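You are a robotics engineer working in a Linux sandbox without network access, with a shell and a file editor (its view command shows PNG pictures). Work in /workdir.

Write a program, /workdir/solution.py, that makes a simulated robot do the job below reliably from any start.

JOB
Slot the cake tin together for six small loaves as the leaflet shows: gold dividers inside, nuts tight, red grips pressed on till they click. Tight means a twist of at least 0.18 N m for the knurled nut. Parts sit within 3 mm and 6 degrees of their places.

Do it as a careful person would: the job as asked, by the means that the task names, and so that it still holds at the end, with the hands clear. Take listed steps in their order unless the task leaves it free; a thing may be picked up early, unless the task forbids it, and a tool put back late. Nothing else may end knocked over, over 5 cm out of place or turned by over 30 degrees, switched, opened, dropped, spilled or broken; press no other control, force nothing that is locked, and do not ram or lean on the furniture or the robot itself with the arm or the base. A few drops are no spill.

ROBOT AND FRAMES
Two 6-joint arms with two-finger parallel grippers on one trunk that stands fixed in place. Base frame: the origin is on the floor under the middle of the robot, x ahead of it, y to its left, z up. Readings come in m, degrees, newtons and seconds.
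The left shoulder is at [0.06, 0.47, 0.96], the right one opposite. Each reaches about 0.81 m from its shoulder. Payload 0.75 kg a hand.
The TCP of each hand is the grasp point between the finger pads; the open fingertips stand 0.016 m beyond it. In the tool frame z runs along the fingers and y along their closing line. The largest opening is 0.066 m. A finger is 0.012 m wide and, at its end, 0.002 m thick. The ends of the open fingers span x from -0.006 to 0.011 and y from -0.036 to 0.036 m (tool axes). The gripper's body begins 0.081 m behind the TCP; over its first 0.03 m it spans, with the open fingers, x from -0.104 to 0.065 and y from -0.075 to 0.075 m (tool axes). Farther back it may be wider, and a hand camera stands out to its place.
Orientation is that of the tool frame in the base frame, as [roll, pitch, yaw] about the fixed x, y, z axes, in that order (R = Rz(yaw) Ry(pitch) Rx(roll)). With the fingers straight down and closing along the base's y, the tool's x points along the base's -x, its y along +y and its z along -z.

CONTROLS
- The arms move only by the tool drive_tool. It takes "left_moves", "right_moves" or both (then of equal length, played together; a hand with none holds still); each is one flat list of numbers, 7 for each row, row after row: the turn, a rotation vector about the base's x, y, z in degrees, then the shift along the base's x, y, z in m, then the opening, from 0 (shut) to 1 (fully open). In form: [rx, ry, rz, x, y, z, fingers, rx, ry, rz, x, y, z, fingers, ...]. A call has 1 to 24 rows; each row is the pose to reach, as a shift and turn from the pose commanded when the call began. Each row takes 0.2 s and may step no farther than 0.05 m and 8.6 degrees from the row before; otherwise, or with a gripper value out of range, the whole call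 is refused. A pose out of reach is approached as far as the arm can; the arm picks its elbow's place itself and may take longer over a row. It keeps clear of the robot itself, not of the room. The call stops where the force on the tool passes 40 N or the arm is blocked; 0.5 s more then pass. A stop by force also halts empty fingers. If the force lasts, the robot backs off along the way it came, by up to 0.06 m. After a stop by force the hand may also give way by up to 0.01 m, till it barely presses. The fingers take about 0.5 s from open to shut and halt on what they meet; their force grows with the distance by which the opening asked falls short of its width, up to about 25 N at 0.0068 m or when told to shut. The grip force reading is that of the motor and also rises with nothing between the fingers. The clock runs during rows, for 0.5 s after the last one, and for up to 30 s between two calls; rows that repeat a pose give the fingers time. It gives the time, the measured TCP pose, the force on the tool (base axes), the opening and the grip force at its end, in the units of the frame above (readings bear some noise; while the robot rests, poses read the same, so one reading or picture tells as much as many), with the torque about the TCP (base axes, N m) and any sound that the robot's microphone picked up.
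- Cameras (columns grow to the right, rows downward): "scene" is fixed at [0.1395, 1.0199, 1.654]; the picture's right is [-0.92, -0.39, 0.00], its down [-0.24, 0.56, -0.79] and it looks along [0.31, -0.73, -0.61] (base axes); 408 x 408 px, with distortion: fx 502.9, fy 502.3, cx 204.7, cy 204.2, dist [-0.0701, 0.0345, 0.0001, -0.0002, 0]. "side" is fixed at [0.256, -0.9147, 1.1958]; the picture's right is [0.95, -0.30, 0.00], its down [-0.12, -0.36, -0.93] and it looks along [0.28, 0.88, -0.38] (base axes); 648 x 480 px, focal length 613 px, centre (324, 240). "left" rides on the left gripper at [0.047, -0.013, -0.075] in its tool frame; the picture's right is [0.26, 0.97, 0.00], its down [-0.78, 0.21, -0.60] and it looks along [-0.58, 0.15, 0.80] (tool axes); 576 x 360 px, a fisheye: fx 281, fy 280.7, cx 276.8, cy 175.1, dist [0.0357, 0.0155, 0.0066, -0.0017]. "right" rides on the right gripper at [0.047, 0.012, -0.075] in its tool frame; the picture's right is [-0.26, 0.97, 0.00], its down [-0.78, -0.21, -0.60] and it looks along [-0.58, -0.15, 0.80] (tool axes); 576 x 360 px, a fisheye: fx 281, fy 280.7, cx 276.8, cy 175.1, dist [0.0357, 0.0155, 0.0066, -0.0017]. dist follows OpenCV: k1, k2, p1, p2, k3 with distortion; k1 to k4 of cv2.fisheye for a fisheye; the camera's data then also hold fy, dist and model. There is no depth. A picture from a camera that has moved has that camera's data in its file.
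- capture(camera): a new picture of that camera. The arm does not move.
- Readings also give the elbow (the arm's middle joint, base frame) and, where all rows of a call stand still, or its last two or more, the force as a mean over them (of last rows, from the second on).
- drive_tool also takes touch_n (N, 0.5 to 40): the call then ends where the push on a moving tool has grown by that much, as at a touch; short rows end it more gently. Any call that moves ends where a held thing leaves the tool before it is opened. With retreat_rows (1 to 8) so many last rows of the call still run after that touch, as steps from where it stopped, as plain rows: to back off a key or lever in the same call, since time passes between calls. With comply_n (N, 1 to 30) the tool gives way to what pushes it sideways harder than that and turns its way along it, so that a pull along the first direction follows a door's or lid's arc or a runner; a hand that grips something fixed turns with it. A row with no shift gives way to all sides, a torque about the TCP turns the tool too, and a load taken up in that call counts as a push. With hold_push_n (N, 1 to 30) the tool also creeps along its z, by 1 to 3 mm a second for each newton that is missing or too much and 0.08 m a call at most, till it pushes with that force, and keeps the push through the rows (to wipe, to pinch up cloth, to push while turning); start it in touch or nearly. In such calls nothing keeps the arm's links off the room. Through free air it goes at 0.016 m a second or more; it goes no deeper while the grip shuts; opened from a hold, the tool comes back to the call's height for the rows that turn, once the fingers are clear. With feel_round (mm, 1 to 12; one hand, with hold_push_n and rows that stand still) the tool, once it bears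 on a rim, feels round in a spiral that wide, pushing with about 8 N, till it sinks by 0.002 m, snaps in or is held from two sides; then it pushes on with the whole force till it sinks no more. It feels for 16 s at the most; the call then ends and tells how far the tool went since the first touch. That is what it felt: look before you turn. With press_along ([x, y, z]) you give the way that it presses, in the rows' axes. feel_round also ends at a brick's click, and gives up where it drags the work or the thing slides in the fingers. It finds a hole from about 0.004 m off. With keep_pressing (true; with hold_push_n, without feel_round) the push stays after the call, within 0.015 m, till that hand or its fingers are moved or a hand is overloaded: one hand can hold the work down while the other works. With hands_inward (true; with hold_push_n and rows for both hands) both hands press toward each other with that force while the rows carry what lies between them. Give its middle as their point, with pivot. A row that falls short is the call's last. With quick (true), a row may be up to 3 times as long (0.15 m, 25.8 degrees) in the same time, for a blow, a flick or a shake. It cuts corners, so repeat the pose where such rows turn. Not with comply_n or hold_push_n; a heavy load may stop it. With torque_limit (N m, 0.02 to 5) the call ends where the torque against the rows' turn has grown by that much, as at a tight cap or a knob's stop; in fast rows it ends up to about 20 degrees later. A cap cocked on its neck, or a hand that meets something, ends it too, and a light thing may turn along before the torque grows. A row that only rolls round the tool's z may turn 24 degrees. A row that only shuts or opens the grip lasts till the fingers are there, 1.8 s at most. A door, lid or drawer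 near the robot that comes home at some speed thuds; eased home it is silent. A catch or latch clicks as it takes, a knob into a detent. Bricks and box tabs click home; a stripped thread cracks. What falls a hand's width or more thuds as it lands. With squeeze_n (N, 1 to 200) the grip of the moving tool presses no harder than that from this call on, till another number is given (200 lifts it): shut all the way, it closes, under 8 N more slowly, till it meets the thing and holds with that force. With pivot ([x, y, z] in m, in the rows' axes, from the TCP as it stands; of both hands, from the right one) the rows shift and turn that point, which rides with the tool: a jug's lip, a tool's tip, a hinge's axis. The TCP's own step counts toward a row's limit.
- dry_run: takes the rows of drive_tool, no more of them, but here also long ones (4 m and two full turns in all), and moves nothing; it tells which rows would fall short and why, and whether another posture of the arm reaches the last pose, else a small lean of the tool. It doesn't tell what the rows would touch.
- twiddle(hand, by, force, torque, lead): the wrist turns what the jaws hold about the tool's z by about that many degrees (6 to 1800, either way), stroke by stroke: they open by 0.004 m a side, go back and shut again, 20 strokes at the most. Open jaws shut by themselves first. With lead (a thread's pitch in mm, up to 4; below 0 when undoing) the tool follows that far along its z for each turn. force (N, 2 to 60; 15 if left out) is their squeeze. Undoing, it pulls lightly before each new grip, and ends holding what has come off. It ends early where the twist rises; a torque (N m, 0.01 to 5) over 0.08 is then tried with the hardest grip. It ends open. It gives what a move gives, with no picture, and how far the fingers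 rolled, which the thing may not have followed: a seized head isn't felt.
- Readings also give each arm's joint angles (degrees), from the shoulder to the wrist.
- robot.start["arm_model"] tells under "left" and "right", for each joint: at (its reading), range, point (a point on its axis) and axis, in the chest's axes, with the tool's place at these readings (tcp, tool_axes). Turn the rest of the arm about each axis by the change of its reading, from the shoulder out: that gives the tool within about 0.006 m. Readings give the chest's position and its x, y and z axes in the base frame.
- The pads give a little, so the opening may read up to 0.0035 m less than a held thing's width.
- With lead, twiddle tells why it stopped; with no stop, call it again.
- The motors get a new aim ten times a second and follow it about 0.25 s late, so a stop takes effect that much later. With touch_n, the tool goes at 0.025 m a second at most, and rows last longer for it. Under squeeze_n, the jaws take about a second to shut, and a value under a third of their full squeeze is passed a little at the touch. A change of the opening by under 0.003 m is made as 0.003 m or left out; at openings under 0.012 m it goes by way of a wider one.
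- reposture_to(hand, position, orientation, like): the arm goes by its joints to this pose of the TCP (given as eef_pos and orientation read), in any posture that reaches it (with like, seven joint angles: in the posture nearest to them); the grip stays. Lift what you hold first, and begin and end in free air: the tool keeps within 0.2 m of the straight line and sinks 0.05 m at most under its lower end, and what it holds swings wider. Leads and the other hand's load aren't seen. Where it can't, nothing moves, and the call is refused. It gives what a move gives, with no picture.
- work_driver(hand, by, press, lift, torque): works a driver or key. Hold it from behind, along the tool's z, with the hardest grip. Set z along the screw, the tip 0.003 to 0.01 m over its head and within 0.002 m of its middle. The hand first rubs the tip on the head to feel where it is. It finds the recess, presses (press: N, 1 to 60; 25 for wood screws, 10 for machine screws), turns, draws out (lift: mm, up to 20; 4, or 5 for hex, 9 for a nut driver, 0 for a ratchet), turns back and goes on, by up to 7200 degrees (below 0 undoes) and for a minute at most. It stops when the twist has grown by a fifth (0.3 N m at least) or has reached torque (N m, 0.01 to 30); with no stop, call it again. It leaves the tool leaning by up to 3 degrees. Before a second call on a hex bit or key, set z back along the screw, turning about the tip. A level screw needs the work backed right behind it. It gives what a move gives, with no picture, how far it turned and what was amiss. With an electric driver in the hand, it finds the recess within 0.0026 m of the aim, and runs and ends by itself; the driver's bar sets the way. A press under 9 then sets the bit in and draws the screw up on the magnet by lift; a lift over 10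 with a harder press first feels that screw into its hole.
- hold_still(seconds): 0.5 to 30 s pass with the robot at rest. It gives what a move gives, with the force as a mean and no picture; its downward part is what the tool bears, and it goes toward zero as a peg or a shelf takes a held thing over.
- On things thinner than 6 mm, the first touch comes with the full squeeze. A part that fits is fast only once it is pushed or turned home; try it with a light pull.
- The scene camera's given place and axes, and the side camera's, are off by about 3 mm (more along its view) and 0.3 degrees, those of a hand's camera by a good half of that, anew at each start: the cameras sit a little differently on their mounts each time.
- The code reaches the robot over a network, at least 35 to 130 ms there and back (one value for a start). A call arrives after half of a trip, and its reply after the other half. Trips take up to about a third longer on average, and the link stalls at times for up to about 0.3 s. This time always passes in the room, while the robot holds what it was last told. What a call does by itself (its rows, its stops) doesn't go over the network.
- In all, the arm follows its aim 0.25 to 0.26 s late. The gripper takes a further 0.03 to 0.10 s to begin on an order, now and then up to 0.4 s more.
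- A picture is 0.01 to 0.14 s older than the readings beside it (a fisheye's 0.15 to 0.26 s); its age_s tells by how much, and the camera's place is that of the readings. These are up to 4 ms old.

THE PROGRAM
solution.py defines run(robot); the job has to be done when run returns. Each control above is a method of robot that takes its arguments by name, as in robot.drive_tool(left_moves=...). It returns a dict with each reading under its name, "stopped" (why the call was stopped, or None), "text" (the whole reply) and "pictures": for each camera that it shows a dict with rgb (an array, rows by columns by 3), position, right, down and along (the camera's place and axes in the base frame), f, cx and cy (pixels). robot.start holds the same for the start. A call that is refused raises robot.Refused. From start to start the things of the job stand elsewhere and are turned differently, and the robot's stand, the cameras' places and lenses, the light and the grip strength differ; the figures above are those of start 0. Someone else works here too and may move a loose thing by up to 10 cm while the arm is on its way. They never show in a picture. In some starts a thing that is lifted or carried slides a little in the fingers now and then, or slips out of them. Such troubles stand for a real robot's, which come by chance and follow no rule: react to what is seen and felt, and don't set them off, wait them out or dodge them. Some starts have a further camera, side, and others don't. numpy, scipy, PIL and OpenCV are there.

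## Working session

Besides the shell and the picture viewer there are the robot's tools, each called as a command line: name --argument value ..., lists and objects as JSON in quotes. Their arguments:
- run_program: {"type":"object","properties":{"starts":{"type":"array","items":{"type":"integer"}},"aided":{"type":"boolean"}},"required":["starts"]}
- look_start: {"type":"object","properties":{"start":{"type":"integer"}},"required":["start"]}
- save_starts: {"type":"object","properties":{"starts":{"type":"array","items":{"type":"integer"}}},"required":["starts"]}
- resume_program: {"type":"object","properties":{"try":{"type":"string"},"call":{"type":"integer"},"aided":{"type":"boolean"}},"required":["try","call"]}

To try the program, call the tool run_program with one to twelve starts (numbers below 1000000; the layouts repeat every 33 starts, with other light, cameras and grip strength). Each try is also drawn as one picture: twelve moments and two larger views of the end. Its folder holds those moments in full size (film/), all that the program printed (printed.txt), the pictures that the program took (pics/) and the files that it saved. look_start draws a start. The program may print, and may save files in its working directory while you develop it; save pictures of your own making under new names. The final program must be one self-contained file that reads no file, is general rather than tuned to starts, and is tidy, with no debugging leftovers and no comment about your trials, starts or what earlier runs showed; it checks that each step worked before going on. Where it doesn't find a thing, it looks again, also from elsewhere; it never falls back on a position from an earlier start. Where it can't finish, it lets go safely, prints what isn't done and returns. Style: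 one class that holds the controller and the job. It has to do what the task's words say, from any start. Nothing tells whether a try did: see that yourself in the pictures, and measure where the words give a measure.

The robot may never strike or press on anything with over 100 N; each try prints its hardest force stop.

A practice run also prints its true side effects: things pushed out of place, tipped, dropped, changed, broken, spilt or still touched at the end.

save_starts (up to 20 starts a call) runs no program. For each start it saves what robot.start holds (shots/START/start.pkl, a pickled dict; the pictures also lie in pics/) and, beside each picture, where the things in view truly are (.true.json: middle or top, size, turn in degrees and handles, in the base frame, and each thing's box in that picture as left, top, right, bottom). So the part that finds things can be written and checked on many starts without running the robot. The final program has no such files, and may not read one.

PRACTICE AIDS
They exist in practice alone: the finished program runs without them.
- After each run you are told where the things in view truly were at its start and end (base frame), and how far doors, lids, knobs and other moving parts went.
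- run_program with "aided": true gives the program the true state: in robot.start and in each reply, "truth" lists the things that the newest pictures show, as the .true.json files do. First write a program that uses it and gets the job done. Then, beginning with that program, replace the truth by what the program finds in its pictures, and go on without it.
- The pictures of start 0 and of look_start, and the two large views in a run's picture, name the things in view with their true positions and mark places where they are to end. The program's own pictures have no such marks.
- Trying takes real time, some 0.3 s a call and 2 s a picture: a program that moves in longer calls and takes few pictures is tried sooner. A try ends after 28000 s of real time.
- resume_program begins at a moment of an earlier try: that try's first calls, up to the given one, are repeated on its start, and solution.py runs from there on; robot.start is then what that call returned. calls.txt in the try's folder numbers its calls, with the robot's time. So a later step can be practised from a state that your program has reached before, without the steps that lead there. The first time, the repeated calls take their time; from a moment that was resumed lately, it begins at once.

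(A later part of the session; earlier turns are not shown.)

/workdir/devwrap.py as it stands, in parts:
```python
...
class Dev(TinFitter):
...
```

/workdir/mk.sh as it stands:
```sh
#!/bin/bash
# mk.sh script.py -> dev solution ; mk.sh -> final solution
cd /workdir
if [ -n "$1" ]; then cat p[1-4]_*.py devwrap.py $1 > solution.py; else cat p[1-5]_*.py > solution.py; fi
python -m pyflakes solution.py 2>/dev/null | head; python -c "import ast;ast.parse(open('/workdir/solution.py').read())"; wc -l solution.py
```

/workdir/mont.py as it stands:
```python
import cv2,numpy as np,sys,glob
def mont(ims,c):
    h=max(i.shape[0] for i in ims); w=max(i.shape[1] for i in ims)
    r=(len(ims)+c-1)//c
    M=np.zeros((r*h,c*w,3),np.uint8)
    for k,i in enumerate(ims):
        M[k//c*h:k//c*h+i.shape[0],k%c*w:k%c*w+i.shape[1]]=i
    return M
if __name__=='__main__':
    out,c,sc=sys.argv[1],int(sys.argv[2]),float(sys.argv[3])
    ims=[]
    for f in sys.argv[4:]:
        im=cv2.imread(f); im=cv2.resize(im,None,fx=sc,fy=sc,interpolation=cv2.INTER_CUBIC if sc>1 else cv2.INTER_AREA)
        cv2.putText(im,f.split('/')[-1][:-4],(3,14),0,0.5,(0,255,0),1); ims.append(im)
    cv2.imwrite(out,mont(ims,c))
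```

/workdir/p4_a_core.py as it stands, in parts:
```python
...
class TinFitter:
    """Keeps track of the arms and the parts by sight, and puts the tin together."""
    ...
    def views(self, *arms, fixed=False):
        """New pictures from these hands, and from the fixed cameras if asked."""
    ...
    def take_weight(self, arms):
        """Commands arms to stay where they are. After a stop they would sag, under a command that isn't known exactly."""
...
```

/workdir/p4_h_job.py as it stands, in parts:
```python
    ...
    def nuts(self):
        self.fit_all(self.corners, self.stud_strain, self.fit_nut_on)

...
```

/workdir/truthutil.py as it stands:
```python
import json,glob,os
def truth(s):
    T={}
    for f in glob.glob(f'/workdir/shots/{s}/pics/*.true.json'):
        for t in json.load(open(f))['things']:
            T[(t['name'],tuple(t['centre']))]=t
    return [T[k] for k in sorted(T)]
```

```bash
cd /workdir && cat p2_vis.py
```

```text
# ----------------------------------------------------------------- cameras

def camera_pose(shot):
    u, _, v = np.linalg.svd(np.column_stack([shot["right"], shot["down"], shot["along"]]))
    return pose(shot["position"], u @ v)


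def project(shot, points):
    """Pixels of points given in the camera's frame; those out of its cone land far outside."""
    x, y, z = np.moveaxis(points, -1, 0)
    k = shot.get("dist", np.zeros(5))
    radius = np.hypot(x, y) + 1e-12
    angle = np.arctan2(radius, z)
    if shot.get("model") == "fisheye":
        a2 = angle ** 2
        scale = angle * (1 + a2 * (k[0] + a2 * (k[1] + a2 * (k[2] + a2 * k[3])))) / radius
        u, v, wide = x * scale, y * scale, angle > 1.1
    else:
        x, y = x / np.maximum(z, 1e-3), y / np.maximum(z, 1e-3)
        r2 = x * x + y * y
        scale = 1 + r2 * (k[0] + r2 * (k[1] + r2 * k[4]))
        u = x * scale + 2 * k[2] * x * y + k[3] * (r2 + 2 * x * x)
        v = y * scale + k[2] * (r2 + 2 * y * y) + 2 * k[3] * x * y
        wide = angle > 0.95
    pixels = np.stack([shot["f"] * u + shot["cx"], shot.get("fy", shot["f"]) * v + shot["cy"]], -1)
    return np.where(wide[..., None], -1e3, pixels - PIXEL_CENTRE)


def rays(shot, pixels):
    """Unit directions, in the camera's frame, through the given pixels."""
    pixels = np.asarray(pixels, float).reshape(-1, 1, 2) + PIXEL_CENTRE
    matrix = np.array([[shot["f"], 0, shot["cx"]], [0, shot.get("fy", shot["f"]), shot["cy"]], [0, 0, 1]])
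    undo = cv2.fisheye.undistortPoints if shot.get("model") == "fisheye" else cv2.undistortPoints
    plain = undo(pixels, matrix, np.asarray(shot.get("dist", np.zeros(5)), float)).reshape(-1, 2)
    return unit(np.c_[plain, np.ones(len(plain))])


PIXEL_CENTRE = 0.5


def pick_up(image, pixels, outside=0):
    """Interpolated values of an image at an array (rows, columns, 2) of pixels."""
    pixels = pixels.astype(np.float32)
    return cv2.remap(image, pixels[..., 0], pixels[..., 1], cv2.INTER_LINEAR,
                     borderMode=cv2.BORDER_CONSTANT, borderValue=(outside,) * 4)


def in_picture(shot, pixels, border=3):
    rows, columns = shot["rgb"].shape[:2]
    return np.all((pixels > border) & (pixels < (columns - 1 - border, rows - 1 - border)), -1)


def make_view(shot, node, blocked=None, solids=()):
    """A picture made ready for fitting. `node` is its camera; the mask `blocked` and the solids hide the scene."""
    rgb = shot["rgb"].astype(np.float32)
    fisheye = shot.get("model") == "fisheye"
    smooth = cv2.GaussianBlur(rgb, (0, 0), 1.0 if fisheye else 0.7)
    level = cv2.GaussianBlur(rgb.mean(2), (0, 0), 5)[..., None] + 25
    mix = np.array([[0.58, 0.58, 0.58], [1.4, 0, -1.4], [-1.0, 2.0, -1.0]], np.float32)
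    colours = smooth @ mix.T
    slopes = [cv2.Sobel(colours, cv2.CV_32F, dx, 1 - dx, ksize=3, scale=1 / 8) for dx in (1, 0)]
    if blocked is None:
        blocked = np.zeros(rgb.shape[:2], np.uint8)
    return Record(shot=shot, node=node, smooth=smooth, slopes=slopes, level=level[..., 0],
                  free=(blocked == 0).astype(np.float32), blur=1.6 if fisheye else 1.0, solids=list(solids), red=None)


# ------------------------------------------------------- shapes and frames

def make_node(frame, parent=None, shape=None, name=""):
    return Record(local=frame.copy(), parent=parent, shape=shape, name=name)


def hang(node, parent):
    """Gives a node another parent, leaving it where it is."""
    frame, node.parent = world(node), parent
    node.local = frame if parent is None else inverse(world(parent)) @ frame


def without(nodes, *unwanted):
    return [node for node in nodes if not any(node is other for other in unwanted)]


def solids_of(bodies):
    return [(world(body), body.shape.boxes) for body in bodies]


def world(node):
    return node.local if node.parent is None else world(node.parent) @ node.local


def hangs_on(node, other):
    return node is not None and (node is other or hangs_on(node.parent, other))


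def make_shape(lines, boxes=(), rods=()):
    """Lines are rows of: point, tangent, half thickness, outward normal, trust, warmth, half strip.

    A line is the rim of a sheet: its near edge always shows, its far edge when the rim faces the camera.
    A line with a strip is a slot, of which both sides show.
    Warmth tells whether the outside is more wood-coloured (1) or less (-1) than the inside.
    Rods are upright cylinders (x, y, bottom, top, radius, trust); boxes (low, high) only hide.
    """
    lines, boxes = np.vstack(lines), np.array(boxes, float).reshape(-1, 2, 3)
    points = [lines[:, :3]] + [box_corners(*box) for box in boxes]
    points += [apply(pose((x, y, top)), np.c_[circle(radius, 6), np.zeros(6)]) for x, y, _, top, radius, _ in rods]
    return Record(lines=lines, boxes=boxes, rods=list(rods), points=np.vstack(points))


def line(a, b, half, normal=(0, 0, 0), trust=1.0, warmth=0, strip=(0, 0, 0), spacing=4 * MM):
    a, b = np.array(a, float), np.array(b, float)
    count = max(1, int(round(length(b - a) / spacing)))
    points = a + np.outer((np.arange(count) + 0.5) / count, b - a)
    return np.c_[points, np.tile(np.r_[unit(b - a), half, normal, trust, warmth, strip], (count, 1))]


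def ring(centre, radius, half, count, trust=1.0):
    angles = np.arange(count) * 2 * np.pi / count
    out = np.c_[np.cos(angles), np.sin(angles), np.zeros(count)]
    return np.c_[centre + radius * out, np.cross(Z, out), np.tile(half * Z, (count, 1)), out,
                 np.tile([trust, 0, 0, 0, 0], (count, 1))]


def sheet_rim(low, high, thin, sides=None, **options):
    """The four rims of a box that is thin along one axis."""
    low, high = np.array(low, float), np.array(high, float)
    middle, half = (low + high) / 2, np.diag(high - low) / 2
    across = [axis for axis in range(3) if axis != thin]
    lines = []
    for out, along in (across, across[::-1]):
        for sign in (-1, 1):
            if sides is None or (out, sign) in sides:
                centre = middle + sign * half[out]
                reach = half[along] - unit(half[along]) * MM
                lines.append(line(centre - reach, centre + reach, half[thin], sign * unit(half[out]), **options))
    return lines


def box_edges(low, high, **options):
    """The twelve edges of a box, each as a rim of no thickness."""
    low, high = np.array(low, float), np.array(high, float)
    lines = []
    for along in range(3):
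        a, b = [axis for axis in range(3) if axis != along]
        for at_a in (low[a], high[a]):
            for at_b in (low[b], high[b]):
                start, end = low.copy(), high.copy()
                start[[a, b]] = end[[a, b]] = at_a, at_b
                lines.append(line(start, end, np.zeros(3), **options))
    return lines


def hidden(eye, points, solids, slack=1.2 * MM):
    """Which points are hidden from the eye by the boxes of the solids, given as (pose, boxes)."""
    result = np.zeros(len(points), bool)
    reach = 1 - slack / length(points - eye)[:, None]
    for frame, boxes in solids:
        if len(boxes) and len(points):
            start = (eye - frame[:3, 3]) @ frame[:3, :3]
            way = (points - eye) @ frame[:3, :3]
            times = (boxes - start) / np.where(np.abs(way) < 1e-9, 1e-9, way)[:, None, None]
            enter, leave = times.min(2).max(2), times.max(2).min(2)
            result |= ((enter < leave) & (enter < reach) & (leave > 0)).any(1)
    return result


def outline(shape, eye):
    """The edges of a shape as seen from the eye: pairs of points, tangents, outward ways, trust, warmth."""
    lines = shape.lines
    point, tangent, half, normal, strip = (lines[:, i:i + 3] for i in (0, 3, 6, 9, 14))
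    sight = eye - point
    near = half * np.sign(np.sum(half * sight, 1))[:, None]
    both = np.sum(normal * sight, 1) > 0
    first, second = point + near + strip, point + np.where(both[:, None], -near, near) - strip
    parts = [np.c_[first, second, tangent, normal, lines[:, 12:14]]]
    for x, y, bottom, top, radius, trust in shape.rods:
        side = radius * unit(np.cross(Z, eye - (x, y, 0)))
        axis = line((x, y, bottom), (x, y, top), np.zeros(3), trust=trust)
        parts.append(np.c_[axis[:, :3] + side, axis[:, :3] - side, axis[:, 3:6], axis[:, 9:14]])
    return np.vstack(parts)


# ------------------------------------------------------------ edge fitting

def edge_samples(view, bodies, solids):
    """The visible edge points of the bodies in a view."""
    camera = world(view.node)
    rows = []
    for index, body in enumerate(bodies):
        frame = world(body)
        edges = outline(body.shape, apply(inverse(frame), camera[:3, 3]))
        rows.append(np.c_[apply(frame, edges[:, :3]), apply(frame, edges[:, 3:6]), edges[:, 6:9] @ frame[:3, :3].T,
                          edges[:, 9:12] @ frame[:3, :3].T, edges[:, 12:], np.full(len(edges), index)])
    rows = np.vstack(rows)
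    back = inverse(camera)

    def pixels(points):
        return project(view.shot, apply(back, points))

    # Edges that lie well apart in the picture are measured one by one.
    apart = length(pixels(rows[:, :3]) - pixels(rows[:, 3:6])) > 5 * view.blur
    far = rows[apart]
    far[:, :3] = far[:, 3:6]
    rows[apart, 3:6] = rows[apart, :3]
    rows = np.vstack([rows, far])
    rows = rows[in_picture(view.shot, pixels(rows[:, :3])) & in_picture(view.shot, pixels(rows[:, 3:6]))]
    first, second = hidden(camera[:3, 3], np.vstack([rows[:, :3], rows[:, 3:6]]), solids + view.solids).reshape(2, -1)
    rows[second, 3:6] = rows[second, :3]
    rows[first, :3] = rows[first, 3:6]
    rows = rows[~(first & second)]
    point = (rows[:, :3] + rows[:, 3:6]) / 2
    at = pixels(point)
    slope = np.stack([pixels(point + 1e-5 * axis) - at for axis in np.eye(3)], -1) / 1e-5
    run = np.einsum("nij,nj->ni", slope, rows[:, 6:9])
    normal = unit(run)[:, ::-1] * (1, -1)
    pull = np.einsum("ni,nij->nj", normal, slope)
    # Points that crowd together in the picture tell no more than one of them.
    trust = rows[:, 12] * np.minimum(1, length(run) * 4 * MM / (3 * view.blur))
    return Record(point=point, at=at, normal=normal, pull=pull, trust=trust, body=rows[:, 14].astype(int),
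                  width=np.abs(np.sum(pull * (rows[:, :3] - rows[:, 3:6]), 1)),
                  warmth=rows[:, 13] * np.sign(np.sum(pull * rows[:, 9:12], 1)))


def edge_profiles(view, samples, shifts):
    """How much the picture looks like each sample's edge at each shift along its normal (0 to 1), and how sharply."""
    normal, width = samples.normal[:, None], samples.width[:, None]
    along = normal[..., ::-1] * (1, -1)
    centre = samples.at[:, None] + normal * shifts[:, None]
    across, beside = [], []
    for side in (-0.5, 0.5):
        spots = centre + side * width[..., None] * normal
        dx, dy = (sum(pick_up(slope, spots + k * view.blur * along) for k in (-1, 0, 1)) / 3 for slope in view.slopes)
        across.append(dx * normal[..., :1] + dy * normal[..., 1:])
        beside.append(dx * along[..., :1] + dy * along[..., 1:])
    overlap = np.exp(-(width / (2 * view.blur)) ** 2)

    def energy(pair):
        return (np.sum((pair[0] + pair[1]) ** 2, -1) / (2 + 2 * overlap)
                + np.sum((pair[0] - pair[1]) ** 2, -1) / (2.15 - 2 * overlap))

    sharp = energy(across)
    faint = (0.035 / view.blur * pick_up(view.level, centre, 255)) ** 2
    score = sharp / (sharp + faint + 6 * energy(beside))
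    warmer = samples.warmth[:, None] * (across[0] + across[1])[..., 1]
    score *= np.where(warmer < 0, 0.3, 1)
    return score, sharp, pick_up(view.free, centre) > 0.99


def measure(views, bodies, solids, free, scale, reach):
    """Edge profiles of all views, with the way in which each moves with the free nodes."""
    shifts = np.arange(-reach, reach + 0.1, 0.5 if reach < 12 else 1.0)
    parts = []
    for index, view in enumerate(views):
        samples = edge_samples(view, bodies, solids)
        if not len(samples.at):
            continue
        blocks = []
        for node in free:
            frame = world(node)
            sign = np.array([hangs_on(body, node) for body in bodies], float) - hangs_on(view.node, node)
            pull = samples.pull @ frame[:3, :3] * sign[samples.body][:, None]
            blocks += [pull, np.cross(apply(inverse(frame), samples.point), pull)]
        parts.append((np.hstack(blocks) @ scale, *edge_profiles(view, samples, shifts), samples.trust, samples.body,
                      np.full(len(samples.at), index), samples.at, samples.normal))
    if not parts:
        return None
    moves, score, sharp, free_spot, trust, body, view, at, normal = map(np.concatenate, zip(*parts))
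    left, middle, right = sharp[:, :-2], sharp[:, 1:-1], sharp[:, 2:]
    peak = np.pad((middle >= left) & (middle > right), ((0, 0), (1, 1))) & free_spot
    fine = np.pad(0.5 * (left - right) / np.minimum(left - 2 * middle + right, -1e-9), ((0, 0), (1, 1)))
    # A peak counts for less beside a much stronger one.
    rival = maximum_filter1d(sharp, 2 * int(2.5 / (shifts[1] - shifts[0])) + 1, axis=1)
    strength = np.where(peak, score * np.sqrt(sharp / (rival + 1e-9)), 0)
    best = np.argsort(-strength, 1)[:, :4 + int(reach) // 3]
    where = np.take_along_axis(shifts + np.clip(fine, -1, 1) * (shifts[1] - shifts[0]), best, 1)
    return Record(moves=moves, shifts=shifts, strength=strength, open=free_spot, trust=trust, body=body, view=view,
                  at=at, normal=normal, where=where, how=np.take_along_axis(strength, best, 1))


def match(seen, step, tolerance):
    """For each sample the best edge near where the step puts it: its offset from there and its quality."""
    offset = seen.where - (seen.moves @ step)[:, None]
    quality = seen.how * np.exp(-0.5 * (offset / tolerance) ** 2)
    best = quality.argmax(1)[:, None]
    return np.take_along_axis(offset, best, 1)[:, 0], np.take_along_axis(quality, best, 1)[:, 0]


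def settle(seen, state, step, tolerances):
    """Robust least squares on the measured profiles. Returns the step, its merit and its information."""
    for tolerance in tolerances:
        offset, quality = match(seen, step, tolerance)
        weighted = seen.moves.T * (seen.trust * quality / max(tolerance, EDGE_NOISE) ** 2)
        information = weighted @ seen.moves + np.eye(len(state))
        step = step + np.linalg.solve(information, weighted @ offset - state - step)
    merit = seen.trust @ match(seen, step, 1.0)[1] - 0.8 * np.sum((state + step) ** 2)
    return step, merit, information


def search(seen, state, count):
    """Promising steps among many drawn from the prior, along the ways that show in the pictures."""
    sizes, ways = np.linalg.eigh(seen.moves.T @ seen.moves / len(seen.moves))
    ways = ways[:, sizes >= min(0.2, sizes[-1])].T
    draws = np.random.default_rng(0).standard_normal((count, len(ways))) * np.linspace(0.3, 1.4, count)[:, None]
    draws = draws @ ways - state
    size = seen.shifts[1] - seen.shifts[0]
    span = max(3, len(seen.shifts) // 12) | 1
    table = uniform_filter1d(maximum_filter1d(seen.strength, span, axis=1), span, axis=1)
    table = np.where(seen.open, table - table.mean(1, keepdims=True), 0) * seen.trust[:, None]
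    table = np.pad(table, ((0, 0), (1, 1))).astype(np.float32)
    rows = np.arange(0, len(table), 1 + len(table) // 500)
    moved = (draws @ seen.moves[rows].T).astype(np.float32)
    index = np.clip((moved - seen.shifts[0]) / size + 1.5, 0, table.shape[1] - 1).astype(np.int32)
    merit = table[rows, index].sum(1) - 0.3 * np.sum((draws + state) ** 2, 1)
    found = []
    while len(found) < 10 and merit.max() > -np.inf:
        best = merit.argmax()
        found.append(draws[best])
        merit[np.sqrt(np.mean((moved - moved[best]) ** 2, 1)) < span * size * 0.5] = -np.inf
    return found, span * size


EDGE_NOISE = 1.0


def fit(views, bodies, nodes, scale, others=(), draws=2500, rounds=2):
    """Moves the nodes till the bodies' edges lie on those in the pictures; `others` only hide.

    `scale` holds the nodes' standard deviations in their own frames, or a square root of their covariance.
    Returns the share of edges found for each body, the move in units of `scale` and its information.
    """
    if np.ndim(scale) == 1:
        scale = np.diag(scale)[:, scale > 0]
    starts = [node.local.copy() for node in nodes]

    def look(state, reach):
        for node, start, step in zip(nodes, starts, (scale @ state).reshape(-1, 6)):
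            node.local = start @ nudge(step)
        return measure(views, bodies, solids_of([*bodies, *others]), nodes, scale, reach)

    state = np.zeros(scale.shape[1])
    seen = look(state, 5)
    if seen is not None and draws:
        reach = np.clip(3 * np.percentile(length(seen.moves), 75), 5, 45) // 1
        seen = look(state, reach) if reach > 5 else seen
        steps, width = search(seen, state, draws)
        tried = [settle(seen, state, step, np.geomspace(max(width, 2.0), 1.0, 6)) for step in [0 * state] + steps]
        tried.sort(key=lambda result: -result[1])
        rivals = [tried[0][0]]
        for step, merit, _ in tried[1:]:
            fresh = all(np.sqrt(np.mean((seen.moves @ (step - other)) ** 2)) > 1 for other in rivals)
            if fresh and merit > 0.75 * tried[0][1] and len(rivals) < 3:
                rivals.append(step)
    else:
        rivals = [state]
    results = []
    for state in rivals:
        for tolerances in [(2.5, 2, 1.5, 1.2, 1)] * (rounds - 1) + [(1.2, 1, 0.8, 0.8)]:
            seen = look(state, 5)
            if seen is None:
                break
            step, merit, information = settle(seen, state, 0 * state, tolerances)
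            state = state + step
        else:
            results.append((merit, state, step, information, seen))
    if not results:
        look(0 * state, 1)
        return Record(merit=0.0, count=np.zeros(len(bodies)), share=np.zeros(len(bodies)), total=0.0, strain=0.0,
                      by_view=np.zeros(len(views)), state=0 * state, information=np.eye(len(state)), seen=None)
    merit, state, step, information, seen = max(results, key=lambda result: result[0])
    for node, start, change in zip(nodes, starts, (scale @ state).reshape(-1, 6)):
        node.local = start @ nudge(change)
    offset, quality = match(seen, step, 1.0)
    expected = seen.trust * seen.open[:, len(seen.shifts) // 2]
    count = np.bincount(seen.body, expected, len(bodies))
    found = np.bincount(seen.body, expected * quality, len(bodies))
    seen.offset, seen.quality = offset, quality
    by_view = np.bincount(seen.view, expected * quality, len(views)) / (np.bincount(seen.view, expected, len(views)) + 1e-6)
    return Record(merit=merit, count=count, share=found / (count + 1e-6), total=found.sum() / (count.sum() + 1e-6),
                  by_view=by_view, strain=length(state), state=state, information=information, seen=seen)
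```

```bash
cd /workdir && for s in 37 35; do echo "=== $s"; grep -n -E "lower left|!!|Trouble|recovered|^ *[0-9]+s #[0-9]+ nut " runs/045_start$s/log.txt | cut -c1-170 | head -70; done; cat rv.py; cat t15.py
```

```text
=== 37
19: 482s #376   lower left 6.2 [ 0.5 -1.7] Fz 15.6
20: 489s #385   lower left 2.9 [0.3 0. ] Fz 16.0
24: 618s #456 nut True ['187@821', '-', '-', '-'] [ 2.9 -1.2  0. ] y-0.2 t0 grid [-0.9 -0.4  0.2] max 1.8
26: 666s #496   lower left 7.3 [ 1.2 -1.5] Fz 12.4
27: 674s #505   lower left 6.4 [ 0.3 -1.1] Fz 13.1
28: 681s #514   lower left 7.3 [ 1.3 -1.1] Fz 13.6
29: 687s #521   lower left 8.1 [ 1.  -1.6] Fz 14.5
30: 694s #530   lower left 7.3 [ 1.6 -0.7] Fz 15.7
31: 702s #539   lower left 7.1 [ 1.1 -1.9] Fz 15.4
32: 709s #548   lower left 7.0 [ 2.  -0.8] Fz 16.4
33: 717s #557   lower left 7.9 [ 1.3 -1.9] Fz 16.4
34: 717s #557 !! RuntimeError nuts:2596/fit_all:2593/fit_nut_on:2740/fit_nut_on:2372
35:Trouble: a nut doesn't go on to its stud
36: 733s #566   lower left 0.4 [-0.6  1.2] Fz 18.0
37: 742s #573 recovered [ 2.  -1.4  0. ] y0.4 t0
39: 785s #609   lower left 8.6 [ 1.8 -2.3] Fz 12.4
40: 791s #616   lower left 7.7 [ 2.  -0.2] Fz 14.4
41: 795s #621   lower left 7.8 [ 2.  -1.5] Fz 17.4
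42: 800s #628   lower left 8.1 [ 2.  -1.5] Fz 15.8
43: 808s #637   lower left 7.8 [ 1.  -0.9] Fz 17.0
44: 815s #646   lower left 7.4 [ 1.7 -0.3] Fz 15.1
45: 822s #655   lower left 7.6 [ 2.2 -0.9] Fz 15.8
46: 827s #660   lower left 7.5 [ 1.4 -2.6] Fz 13.1
47: 827s #660 !! RuntimeError nuts:2596/fit_all:2593/fit_nut_on:2740/fit_nut_on:2372
48:Trouble: a nut doesn't go on to its stud
49: 843s #669   lower left 0.8 [-0.8  0.3] Fz 14.8
50: 853s #676 recovered [ 1.9 -1.4  0. ] y-0.3 t0
52: 898s #717   lower left 7.7 [ 1.1 -1.8] Fz 13.7
53: 906s #726   lower left 7.7 [ 2.7 -1.2] Fz 14.9
54: 913s #735   lower left 6.6 [0.2 0.7] Fz 17.8
55: 921s #745   lower left 1.8 [-0.5 -0.5] Fz 17.2
58:1061s #820 nut True ['188@821', '-', '-', '209@821'] [ 1.5 -1.4  0. ] y0.4 t0 grid [0.6 0.3 0.2] max 1.1
61:1164s #886   lower left 3.7 [ 0.5 -0.1] Fz 14.2
64:1283s #950 nut True ['191@821', '66@821', '-', '212@821'] [ 1.7 -1.9  0. ] y0.3 t0 grid [0.4 0.2 0.2] max 1.3
67:1320s #971   lower left -1.4 [0.2 0.5] Fz 4.5
69:1374s #1018   lower left 7.5 [-0.7 -1.1] Fz 10.1
70:1382s #1027   lower left 3.7 [0.6 0.8] Fz 12.9
72:1490s #1083 nut True ['190@821', '66@821', '153@821', '212@821'] [ 1.6 -2.8  0. ] y-0.2 t0 grid [ 0.2 -0.4  0.2] max 1.5
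76:1528s #1099   lower left -0.4 [-0.6 -0.7] Fz 4.2
79:1576s #1121   lower left -1.3 [ 0.  -0.5] Fz 1.6
83:1631s #1159   lower left 1.5 [1.  0.1] Fz 5.8
89:1678s #1185   lower left 0.4 [ 0.2 -1.1] Fz 6.5
91:1713s #1209 !! RuntimeError grips:2599/fit_all:2593/fit_grip_on:2705/fit_grip_on:2459/set_grip:2433/see_held:2676/see_held:2118
92:Trouble: can't see the grip in the hand
93:1725s #1216   lower left -0.6 [-1.3  0.7] Fz 0.7
94:1734s #1223 recovered [ 0.7 -2.5  0. ] y-0.4 t0
98:1771s #1260   lower left 1.6 [ 0.  -0.1] Fz 9.0
=== 35
20: 559s #456   lower left 7.8 [ 2.2 -1.5] Fz 13.9
21: 565s #464   lower left 8.2 [ 2.6 -0.6] Fz 12.3
22: 570s #471   lower left 8.7 [ 0.8 -0.4] Fz 7.2
23: 576s #479   lower left 8.5 [0.8 0.3] Fz 12.1
24: 582s #487   lower left 8.8 [3.4 1.9] Fz 14.6
25: 590s #496   lower left 8.4 [ 1.1 -0.9] Fz 12.4
26: 596s #504   lower left 8.9 [1.5 0.6] Fz 19.2
27: 602s #512   lower left 8.9 [0.9 0.3] Fz 19.3
28: 602s #512 !! RuntimeError nuts:2596/fit_all:2593/fit_nut_on:2740/fit_nut_on:2372
29:Trouble: a nut doesn't go on to its stud
30: 618s #521   lower left 1.8 [ 0.6 -1.1] Fz 13.2
31: 627s #528 recovered [ 3.3 -0.6 -0. ] y0.3 t0
33: 669s #565   lower left 6.7 [ 0.2 -1.2] Fz 11.8
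34: 675s #573   lower left 8.1 [ 0. -1.] Fz 12.7
35: 681s #580   lower left 3.3 [-0.2 -1.2] Fz 8.2
39: 811s #656 nut True ['-', '-', '-', '31@821'] [ 2.2 -1.  -0. ] y0.1 t0 grid [0.3 0.7 0.2] max 1.3
42: 883s #713   lower left 2.8 [0.4 0.1] Fz 12.3
46:1004s #781 nut True ['266@821', '-', '-', '31@821'] [ 2.2 -0.8 -0. ] y-0.2 t0 grid [0.2 0.6 0.2] max 1.0
49:1078s #840   lower left 3.5 [ 0.3 -0.1] Fz 16.8
53:1197s #902 nut True ['267@821', '346@821', '-', '28@821'] [ 1.3 -1.1 -0. ] y0.3 t0 grid [0.4 0.2 0.2] max 1.1
56:1296s #969   lower left 7.7 [ 1.7 -1.8] Fz 12.0
57:1303s #978   lower left 3.0 [ 0.3 -0.1] Fz 14.5
61:1429s #1043 nut True ['266@821', '345@821', '119@821', '26@821'] [ 2.1 -0.2 -0. ] y-0.6 t0 grid [-0.5  0.4  0.2] max 0.9
66:1474s #1062   lower left -1.2 [-0.6  0.9] Fz 4.2
69:1514s #1082   lower left -0.5 [-0.4  0.1] Fz 4.6
73:1563s #1118   lower left 0.4 [0.3 0.2] Fz 4.5
80:1628s #1160   lower left -0.9 [ 0.8 -0.1] Fz 2.6
84:1679s #1196   lower left 1.2 [ 0.6 -0.2] Fz 11.4
import pickle,sys,glob,json,os
exec(''.join(open(f).read() for f in sorted(glob.glob('/workdir/p[1-4]_*.py'))))
from mont import mont
from truthutil import truth
_d=open('/workdir/dev.py').read(); exec(_d[_d.index('def draw'):])
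np.set_printoptions(precision=4,suppress=True,linewidth=200)
def job_of(run,k=-1):
    fs=sorted(glob.glob(f'/workdir/runs/{run}/ck_*.pkl'),key=lambda f:float(f.split('ck_')[1][:-4]))
    index,state,n=pickle.load(open(fs[k],'rb')); j=TinFitter.__new__(TinFitter); j.__dict__.update(state); return j
def shot_of(run,name):
    s=json.load(open(f'/workdir/runs/{run}/pics/{name}.json')); s['rgb']=cv2.imread(f'/workdir/runs/{run}/pics/{name}.png')[...,::-1].copy(); return s
def view_of(j,run,name):
    s=shot_of(run,name); j.robot=Record(capture=lambda camera:dict(pictures={camera:s})); return j.hand_view(j.left if 'left' in name else j.right)
def last_pics(run,n=2): return sorted((os.path.basename(f)[:-4] for f in glob.glob(f'/workdir/runs/{run}/pics/*.png')),key=lambda s:int(s.split('_')[0]))[-n:]
def pic_of_call(run,n):
    "name of the picture taken by call n (captures are matched in order)"
    caps=[int(l.split()[0]) for l in open(f'/workdir/runs/{run}/calls.txt') if 'capture' in l]
    names=[p for p in last_pics(run,100000) if not p.startswith('000')]
    return names[len(names)-len(caps)+max(i for i,c in enumerate(caps) if c<=n)]
def job_at(run,clock):
    fs=sorted(glob.glob(f'/workdir/runs/{run}/ck_*.pkl'),key=lambda f:float(f.split('ck_')[1][:-4]))
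    return job_of(run,max(i for i,f in enumerate(fs) if float(f.split('ck_')[1][:-4])<=clock+1))
from rv import *
j=job_at('043_start3',1424); run='044_start3'
for n in j.bodies+j.loose: n.shape=next(k for k in (PLATE,LONG_WALL,CROSS_WALL,SMALL_STAND,LARGE_STAND,NUT,TAKEN_NUT,GRIP) if k.lines.shape==n.shape.lines.shape and k.boxes.shape==n.shape.boxes.shape)
j.left.gap=0.066
place=np.array([0.4185,0.244,0.756]); j.loose=[]
for name in ('1023_left','1025_left','1027_left','1029_left','1031_left','1033_left'):
    v=view_of(j,run,name); j.views=lambda *a,**k:[v]; r=j.look(j.left)
    print(name,'look %.2f n%d'%(r.total,r.count.sum()),'cam',world(v.node)[:3,3],'down %.0f'%(np.degrees(np.arctan2((world(v.node)[:3,3]-place)[2],length((world(v.node)[:3,3]-place)[:2])))))
    others=[b for b in j.bodies if b.parent is not None]
    for g in spot_grips(v,solids_of(others),place[:2]-0.045,place[:2]+0.045):
        for q in (0,):
            t=time.time(); res=fit_grip([v],g@flat(0,0,0,q*DEG),*j.supports(g[:3,3],0.022),others)
            print('   guess',g[:2,3],'%.0f'%(yaw_of(g)/DEG+q),'->',res.frame[:3,3],'yaw %.0f'%(yaw_of(res.frame)/DEG),res.frame[:3,2].round(1),'merit %.2f'%res.merit,res.flat,'%.1fs'%(time.time()-t))
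```

```bash
cd /workdir && for r in runs/04[0-5]_start*; do echo -n "$r: "; grep -E "lower left" $r/log.txt | awk '{printf "%s ", $5}' | cut -c1-200; echo; done
```

```text
runs/040_start7: 
runs/041_start13: 
runs/042_start7: 
runs/043_start1: 3.1 4.1 3.2 3.4 -0.8 2.0 

runs/043_start12: 2.9 2.6 3.3 -0.4 3.2 0.3 0.1 2.0 -1.5 

runs/043_start13: -0.4 2.3 3.6 2.5 2.8 -0.4 1.4 1.3 

runs/043_start29: 0.7 3.8 2.9 7.1 3.3 3.4 -0.5 0.2 -0.5 1.5 0.1 1.4 

runs/043_start3: 3.1 2.8 2.8 2.7 -0.0 -1.1 0.7 

runs/043_start7: 3.2 2.7 6.5 6.9 6.6 6.4 6.5 6.6 3.1 0.4 7.3 2.8 

runs/044_start3: -0.2 -1.7 1.2 

runs/045_start35: 7.8 8.2 8.7 8.5 8.8 8.4 8.9 8.9 1.8 6.7 8.1 3.3 2.8 3.5 7.7 3.0 -1.2 -0.5 0.4 -0.9 1.2 

runs/045_start37: 6.2 2.9 7.3 6.4 7.3 8.1 7.3 7.1 7.0 7.9 0.4 8.6 7.7 7.8 8.1 7.8 7.4 7.6 7.5 0.8 7.7 7.7 6.6 1.8 3.7 -1.4 7.5 3.7 -0.4 -1.3 1.5 0.4 -0.6 1.6 

runs/045_start38: 0.0 3.6 2.5 5.1 7.4 6.9 2.9 -0.7 0.7 -0.3 1.5 

runs/045_start41: 0.3 0.0 4.8 2.7 3.0 2.4 

runs/045_start42: 0.6 2.9 2.3 2.9 2.9 1.7 -0.4 1.2 

runs/045_start49: -0.6 0.5 

runs/045_start52: 0.7 7.4 3.2 6.7 3.0 2.9 7.5 7.9 3.8 -0.1 1.2 -0.5 -0.2 1.0 

runs/045_start55: 2.8 3.7 2.9 

runs/045_start61: 3.0 3.1 2.8 4.1 -1.1 -0.7 1.3 0.6 1.5 

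runs/045_start64: 7.6 3.6 2.8 9.3 3.3 
grep: runs/040_start7/log.txt: No such file or directory
grep: runs/041_start13/log.txt: No such file or directory
grep: runs/042_start7/log.txt: No such file or directory
```

```bash
cd /workdir && ls runs/045_start37 | head -30; ls runs/045_start37/pics | sed -n '300,312p'; sed -n '478,520p' runs/045_start37/calls.txt | cut -c1-110; sed -n '/^def draw/,$p' dev.py
```

```text
calls.txt
ck_1063.20.pkl
ck_108.90.pkl
ck_1284.40.pkl
ck_1491.70.pkl
ck_1639.30.pkl
ck_1734.90.pkl
ck_1784.40.pkl
ck_1796.60.pkl
ck_194.80.pkl
ck_242.10.pkl
ck_326.30.pkl
ck_34.80.pkl
ck_424.70.pkl
ck_619.40.pkl
ck_743.90.pkl
ck_854.30.pkl
film
film.png
log.txt
pics
printed.txt
solution.py
462_left.png
474_left.json
474_left.png
482_left.json
482_left.png
498_left.json
498_left.png
499_right.json
499_right.png
502_left.json
502_left.png
510_right.json
510_right.png
478 645.2 s drive_tool
479 650.8 s drive_tool
480 653.0 s drive_tool
481 653.3 s capture
482 654.6 s drive_tool
483 655.4 s drive_tool
484 656.2 s drive_tool
485 657.0 s drive_tool
486 657.7 s drive_tool
487 658.5 s drive_tool
488 658.9 s capture
489 659.9 s drive_tool
490 660.7 s drive_tool
491 661.5 s drive_tool
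492 662.3 s drive_tool
493 663.1 s drive_tool
494 664.0 s drive_tool
495 665.0 s drive_tool
496 665.9 s drive_tool
497 666.3 s capture
498 667.3 s drive_tool
499 668.2 s drive_tool
500 669.0 s drive_tool
501 669.9 s drive_tool
502 670.7 s drive_tool
503 671.6 s drive_tool
504 672.6 s drive_tool
505 673.6 s drive_tool
506 673.9 s capture
507 675.0 s drive_tool
508 675.8 s drive_tool
509 676.6 s drive_tool
510 677.5 s drive_tool
511 678.4 s drive_tool
512 679.2 s drive_tool
513 680.2 s drive_tool
514 681.2 s drive_tool
515 681.5 s capture
516 682.6 s drive_tool
517 683.4 s drive_tool
518 684.1 s drive_tool
519 684.9 s drive_tool
520 685.9 s drive_tool
def draw(view,bodies,others=(),res=None,vi=0,sc=2,crop=None,gamma=0.8):
    im=(255*(view.shot['rgb'][...,::-1]/255.)**gamma).astype(np.uint8)
    im=cv2.resize(im,None,fx=sc,fy=sc,interpolation=cv2.INTER_CUBIC)
    S=edge_samples(view,bodies,[(world(b),b.shape.boxes) for b in list(bodies)+list(others)])
    def P(p): return tuple(int(round(v*16)) for v in ((p+0.5)*sc-0.5))
    if len(S.at):
      fr=pick_up(view.free,S.at[None])[0]
      for a,n,w,f in zip(S.at,S.normal,S.width,fr):
        if f<0.99: continue
        for s in (-.5,.5): cv2.circle(im,P(a+s*w*n),10,(0,255,0),-1,cv2.LINE_AA,4)
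    if res is not None and res.seen is not None:
        m=(res.seen.view==vi)&(res.seen.quality<0.2)&res.seen.open[:,len(res.seen.shifts)//2]
        for a in res.seen.at[m]: cv2.circle(im,P(a),14,(255,0,255),-1,cv2.LINE_AA,4)
    if crop: im=im[int(crop[1]*sc):int(crop[3]*sc),int(crop[0]*sc):int(crop[2]*sc)]
    return im
def scene_from_truth(T):
    g=lambda n:[t for t in T if t['name']==n]
    p=g('tin floor plate')[0]; plate=make_node(flat(*p['centre'][:2],TABLE,p['yaw']*DEG),shape=PLATE,name='plate')
    m=g('middle divider')[0]; F=flat(*m['centre'][:2],TABLE,m['yaw']*DEG)@flat(0,-0.075,0)
    small=make_node(F,shape=SMALL_STAND,name='small')
    cw=g('cross divider')+g('end wall'); c=np.mean([t['centre'] for t in cw],0)
    large=make_node(flat(c[0],c[1],TABLE,cw[0]['yaw']*DEG),shape=LARGE_STAND,name='large')
    walls=[make_node(flat(0,y,BOARD_THICK),small,LONG_WALL) for y in SMALL_ROWS]+[make_node(flat(0,y,BOARD_THICK),large,CROSS_WALL) for y in LARGE_ROWS]
    return plate,small,large,walls
def start(s): return pickle.load(open(f'/workdir/shots/{s}/start.pkl','rb'))
def read_pose(d,c): return pose(d[c+'_eef_pos'],rpy_axes(d[c+'_orientation']))
def given_mount(d,c): return inverse(read_pose(d,c))@camera_pose(d['pictures'][c])
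def rectify(shot,cam,F,u,v,w,ur,vr,res=10,gamma=0.6,grid=5):
    """plane in frame F through point w, axes u, v (mm ranges)"""
    us=np.arange(ur[0],ur[1],1/res); vs=np.arange(vr[1],vr[0],-1/res)
    P=(us[None,:,None]*u+vs[:,None,None]*v+np.array(w))*MM
    px=project(shot,apply(inverse(cam)@F,P)).astype(np.float32)
    im=cv2.remap(shot['rgb'][...,::-1].copy(),px[...,0],px[...,1],cv2.INTER_CUBIC)
    im=(255*(im/255.)**gamma).astype(np.uint8)
    for a in range(int(np.ceil(ur[0]/grid))*grid,int(ur[1]),grid):
        if a%(2*grid)==0: cv2.putText(im,str(a),(int((a-ur[0])*res)-8,12),0,0.4,(0,255,255),1)
        for b in range(int(np.ceil(vr[0]/grid))*grid,int(vr[1]),grid): cv2.circle(im,(int((a-ur[0])*res),int((vr[1]-b)*res)),1,(0,255,0),-1)
    for b in range(int(np.ceil(vr[0]/grid))*grid,int(vr[1]),grid):
        if b%(2*grid)==0: cv2.putText(im,str(b),(0,int((vr[1]-b)*res)+4),0,0.4,(0,255,255),1)
    return im
```

```bash
cd /workdir && grep checkpoint runs/045_start37/log.txt runs/045_start35/log.txt | cut -c1-80; cat > s8.py <<'EOF'
VERBOSE=2; KEEP=False; MOST=5
_see=Dev.see_held; _set=TinFitter.set_nut
def see(self,arm,*w):
    state=pickle.dumps({k:v for k,v in self.__dict__.items() if k!='robot'}); got=[]; views=self.views
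    self.views=lambda *a,**k:(got.append(views(*a,**k)),got[-1])[1]
    try: _see(self,arm,*w)
    finally: del self.views
    pickle.dump((state,[v.shot for v in got[0]],self.robot.truth),open('see_%d.pkl'%self.robot.n,'wb'))
Dev.see_held=see
def set_nut(self,c):
    ok=_set(self,c); raise KeyboardInterrupt(ok)
Dev.set_nut=set_nut
def script(j,index):
    j.take_weight(j.arms); j.index=index; j.nuts()
EOF
./mk.sh s8.py
```

```text
runs/045_start37/log.txt:== checkpoint 1 call 13 t=35
runs/045_start37/log.txt:== checkpoint 2 call 57 t=109
runs/045_start37/log.txt:== checkpoint 3 call 125 t=195
runs/045_start37/log.txt:== checkpoint 4 call 161 t=242
runs/045_start37/log.txt:== checkpoint 5 call 237 t=326
runs/045_start37/log.txt:== checkpoint 6 call 327 t=425
runs/045_start37/log.txt:== checkpoint 6 call 457 t=619
runs/045_start37/log.txt:== checkpoint 6 call 574 t=744
runs/045_start37/log.txt:== checkpoint 6 call 677 t=854
runs/045_start37/log.txt:== checkpoint 6 call 821 t=1063
runs/045_start37/log.txt:== checkpoint 6 call 951 t=1284
runs/045_start37/log.txt:== checkpoint 6 call 1084 t=1492
runs/045_start37/log.txt:== checkpoint 7 call 1084 t=1492
runs/045_start37/log.txt:== checkpoint 7 call 1168 t=1639
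runs/045_start37/log.txt:== checkpoint 7 call 1224 t=1735
runs/045_start37/log.txt:== checkpoint 7 call 1273 t=1784
runs/045_start37/log.txt:== checkpoint 8 call 1273 t=1784
runs/045_start37/log.txt:== checkpoint 9 call 1280 t=1797
runs/045_start35/log.txt:== checkpoint 1 call 13 t=37
runs/045_start35/log.txt:== checkpoint 2 call 75 t=133
runs/045_start35/log.txt:== checkpoint 3 call 199 t=275
runs/045_start35/log.txt:== checkpoint 4 call 254 t=340
runs/045_start35/log.txt:== checkpoint 5 call 344 t=434
runs/045_start35/log.txt:== checkpoint 6 call 423 t=520
runs/045_start35/log.txt:== checkpoint 6 call 529 t=629
runs/045_start35/log.txt:== checkpoint 6 call 657 t=813
runs/045_start35/log.txt:== checkpoint 6 call 782 t=1006
runs/045_start35/log.txt:== checkpoint 6 call 903 t=1199
runs/045_start35/log.txt:== checkpoint 6 call 1044 t=1431
runs/045_start35/log.txt:== checkpoint 7 call 1044 t=1431
runs/045_start35/log.txt:== checkpoint 7 call 1127 t=1572
runs/045_start35/log.txt:== checkpoint 7 call 1207 t=1688
runs/045_start35/log.txt:== checkpoint 8 call 1207 t=1688
runs/045_start35/log.txt:== checkpoint 9 call 1214 t=1701
2779 solution.py
```

resume_program --try "045_start37" --call 457 --aided true

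```text
start 37: the program ran to its end; ended at 676 s after 52 calls; force stops 0; side effects: tin floor is still touched; tin nut3 is still touched; picture: runs/046_start37/film.png
truly, at the start (base frame, m): tin floor plate middle [0.375, 0.034, 0.782], turned 91.0 degrees; side wall middle [0.465, 0.33, 0.783], turned -90.0 degrees; side wall middle [0.575, 0.33, 0.783], turned -90.0 degrees; middle divider middle [0.52, 0.33, 0.783], turned -90.0 degrees; end wall middle [0.458, -0.177, 0.783], turned -1.0 degrees; end wall middle [0.456, -0.297, 0.783], turned -1.0 degrees; cross divider middle [0.457, -0.237, 0.783], turned -1.0 degrees; cross divider middle [0.455, -0.357, 0.783], turned -1.0 degrees; knurled nut middle [0.279, 0.471, 0.752], turned 124.0 degrees; knurled nut middle [0.395, 0.489, 0.747], turned 69.0 degrees; knurled nut middle [0.325, 0.297, 0.755], turned -90.0 degrees; knurled nut middle [0.325, 0.231, 0.755], turned -90.0 degrees; tin grip middle [0.422, 0.394, 0.756], turned -117.0 degrees; tin grip middle [0.388, 0.263, 0.756], turned -105.0 degrees; small wall stand middle [0.445, 0.33, 0.754], turned -90.0 degrees; large wall stand middle [0.456, -0.267, 0.754], turned -91.0 degrees
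truly, at the end (base frame, m): tin floor plate middle [0.38, 0.024, 0.782], turned 129.0 degrees; side wall middle [0.31, -0.033, 0.779], turned -51.0 degrees; side wall middle [0.45, 0.08, 0.779], turned -51.0 degrees; middle divider middle [0.38, 0.023, 0.779], turned -51.0 degrees; end wall middle [0.437, -0.047, 0.779], turned 39.0 degrees; end wall middle [0.324, 0.093, 0.779], turned 39.0 degrees; cross divider middle [0.399, 0.0, 0.779], turned 39.0 degrees; cross divider middle [0.361, 0.046, 0.779], turned 39.0 degrees; knurled nut middle [0.277, 0.47, 0.752], turned 123.0 degrees; knurled nut middle [0.395, 0.489, 0.747], turned 69.0 degrees; knurled nut middle [0.241, 0.038, 0.821], turned -44.0 degrees; knurled nut middle [0.395, 0.162, 0.827], turned -11.0 degrees; tin grip middle [0.421, 0.394, 0.756], turned -117.0 degrees; tin grip middle [0.387, 0.263, 0.756], turned -105.0 degrees; small wall stand middle [0.444, 0.33, 0.754], turned -90.0 degrees; large wall stand middle [0.455, -0.302, 0.754], turned -90.0 degrees
CRASH 676s KeyboardInterrupt(True) script:2779/nuts:2596/fit_all:2593/fit_nut_on:2740/fit_nut_on:2371/set_nut:2776
```

resume_program --try "045_start35" --call 423 --aided true

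```text
start 35: the program ran to its end; ended at 585 s after 65 calls; force stops 0; side effects: tin floor is still touched; tin nut2 is still touched; picture: runs/047_start35/film.png
truly, at the start (base frame, m): tin floor plate middle [0.555, -0.012, 0.782], turned -93.0 degrees; side wall middle [0.565, 0.28, 0.783], turned -90.0 degrees; side wall middle [0.675, 0.28, 0.783], turned -90.0 degrees; middle divider middle [0.62, 0.28, 0.783], turned -90.0 degrees; end wall middle [0.524, -0.221, 0.783], turned 3.0 degrees; end wall middle [0.531, -0.34, 0.783], turned 3.0 degrees; cross divider middle [0.527, -0.281, 0.783], turned 3.0 degrees; cross divider middle [0.534, -0.4, 0.783], turned 3.0 degrees; knurled nut middle [0.456, 0.477, 0.747], turned 128.0 degrees; knurled nut middle [0.376, 0.494, 0.747], turned 118.0 degrees; knurled nut middle [0.532, 0.247, 0.755], turned -105.0 degrees; knurled nut middle [0.432, 0.162, 0.755], turned 76.0 degrees; tin grip middle [0.477, 0.385, 0.756], turned -32.0 degrees; tin grip middle [0.443, 0.223, 0.756], turned -112.0 degrees; small wall stand middle [0.545, 0.28, 0.754], turned -90.0 degrees; large wall stand middle [0.529, -0.31, 0.754], turned -87.0 degrees
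truly, at the end (base frame, m): tin floor plate middle [0.395, -0.032, 0.782], turned -46.0 degrees; side wall middle [0.331, -0.095, 0.78], turned -46.0 degrees; side wall middle [0.46, 0.03, 0.779], turned -46.0 degrees; middle divider middle [0.395, -0.033, 0.779], turned -46.0 degrees; end wall middle [0.458, -0.097, 0.779], turned 44.0 degrees; end wall middle [0.332, 0.032, 0.779], turned 44.0 degrees; cross divider middle [0.416, -0.054, 0.779], turned 44.0 degrees; cross divider middle [0.375, -0.011, 0.779], turned 44.0 degrees; knurled nut middle [0.456, 0.477, 0.747], turned 128.0 degrees; knurled nut middle [0.376, 0.494, 0.747], turned 118.0 degrees; knurled nut middle [0.397, 0.107, 0.827], turned -14.0 degrees; knurled nut middle [0.396, 0.164, 0.755], turned 75.0 degrees; tin grip middle [0.442, 0.387, 0.756], turned -33.0 degrees; tin grip middle [0.407, 0.225, 0.756], turned -113.0 degrees; small wall stand middle [0.509, 0.281, 0.754], turned -90.0 degrees; large wall stand middle [0.531, -0.341, 0.754], turned -85.0 degrees
CRASH 584s KeyboardInterrupt(True) script:2779/nuts:2596/fit_all:2593/fit_nut_on:2740/fit_nut_on:2371/set_nut:2776
```

```bash
cd /workdir && for r in 046_start37 047_start35; do grep -E "held|lower" runs/$r/log.txt | cut -c1-190; ls runs/$r | grep see_; done
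```

```text
 653s #481  held [ 1.  -1.6  1.1] y-81.9 t1 | plate [ 1.3 -1.4  0. ] y-0.1 t0 | pad [-0.2 -0.1 -2.2  0.  -0.4  0. ]
 656s #485  held [ 1.6 -0.6  0. ] y-81.9 t1 | plate [ 1.2 -1.4  0. ] y-0.0 t0 | pad [-0.3 -0.2 -2.1  0.  -0.5  0. ]
 663s #493   lower left 7.4 [ 1.1 -1.3] Fz 12.7
 663s #494  held [ 0.9 -1.4  1.9] y-81.7 t0 | plate [ 1.3 -1.5  0. ] y-0.0 t0 | pad [ 0.3 -0.2 -3.1  0.   0.4  0. ]
 669s #500   lower left 8.4 [ 1.5 -1.8] Fz 10.3
 669s #501  held [ 0.9 -1.5  1.1] y-81.7 t0 | plate [ 1.2 -1.5  0. ] y-0.0 t0 | pad [ 0.5 -0.3 -3.4  0.1  0.7  0. ]
 676s #509   lower left 4.4 [-0.4 -1.1] Fz 16.7
see_481.pkl
see_485.pkl
see_494.pkl
see_501.pkl
 554s #450  held [ 2.2  0.  -0.1] y-85.6 t2 | plate [ 2.  -0.3 -0. ] y0.3 t0 | pad [-1.1  0.  -2.1  0.   1.  -0. ]
 560s #457  held [1.6 0.2 0.8] y-85.7 t2 | plate [ 1.8 -0.1 -0. ] y0.3 t0 | pad [-0.9 -0.  -2.6  0.   1.7  0. ]
 567s #465   lower left 7.4 [ 1.6 -1.4] Fz 14.2
 567s #466  held [ 1.2 -0.6  0.2] y-84.8 t2 | plate [ 1.8 -0.1 -0. ] y0.3 t0 | pad [-0.7 -0.1 -3.1  0.   1.9  0. ]
 573s #473   lower left 7.6 [ 1.5 -1. ] Fz 11.3
 573s #474  held [ 1.2 -1.   1.6] y-85.0 t2 | plate [ 1.8 -0.1 -0. ] y0.3 t0 | pad [-0.4 -0.2 -3.6 -0.   1.9  0. ]
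 579s #481   lower left 8.1 [ 1.6 -0.5] Fz 14.3
 579s #482  held [ 1.8 -0.6  0.7] y-85.0 t2 | plate [ 2.  -0.1 -0. ] y0.3 t0 | pad [-0.2 -0.2 -3.8 -0.   2.2  0. ]
 584s #488   lower left 4.0 [-0.4 -1.5] Fz 16.7
see_450.pkl
see_457.pkl
see_466.pkl
see_474.pkl
see_482.pkl
```

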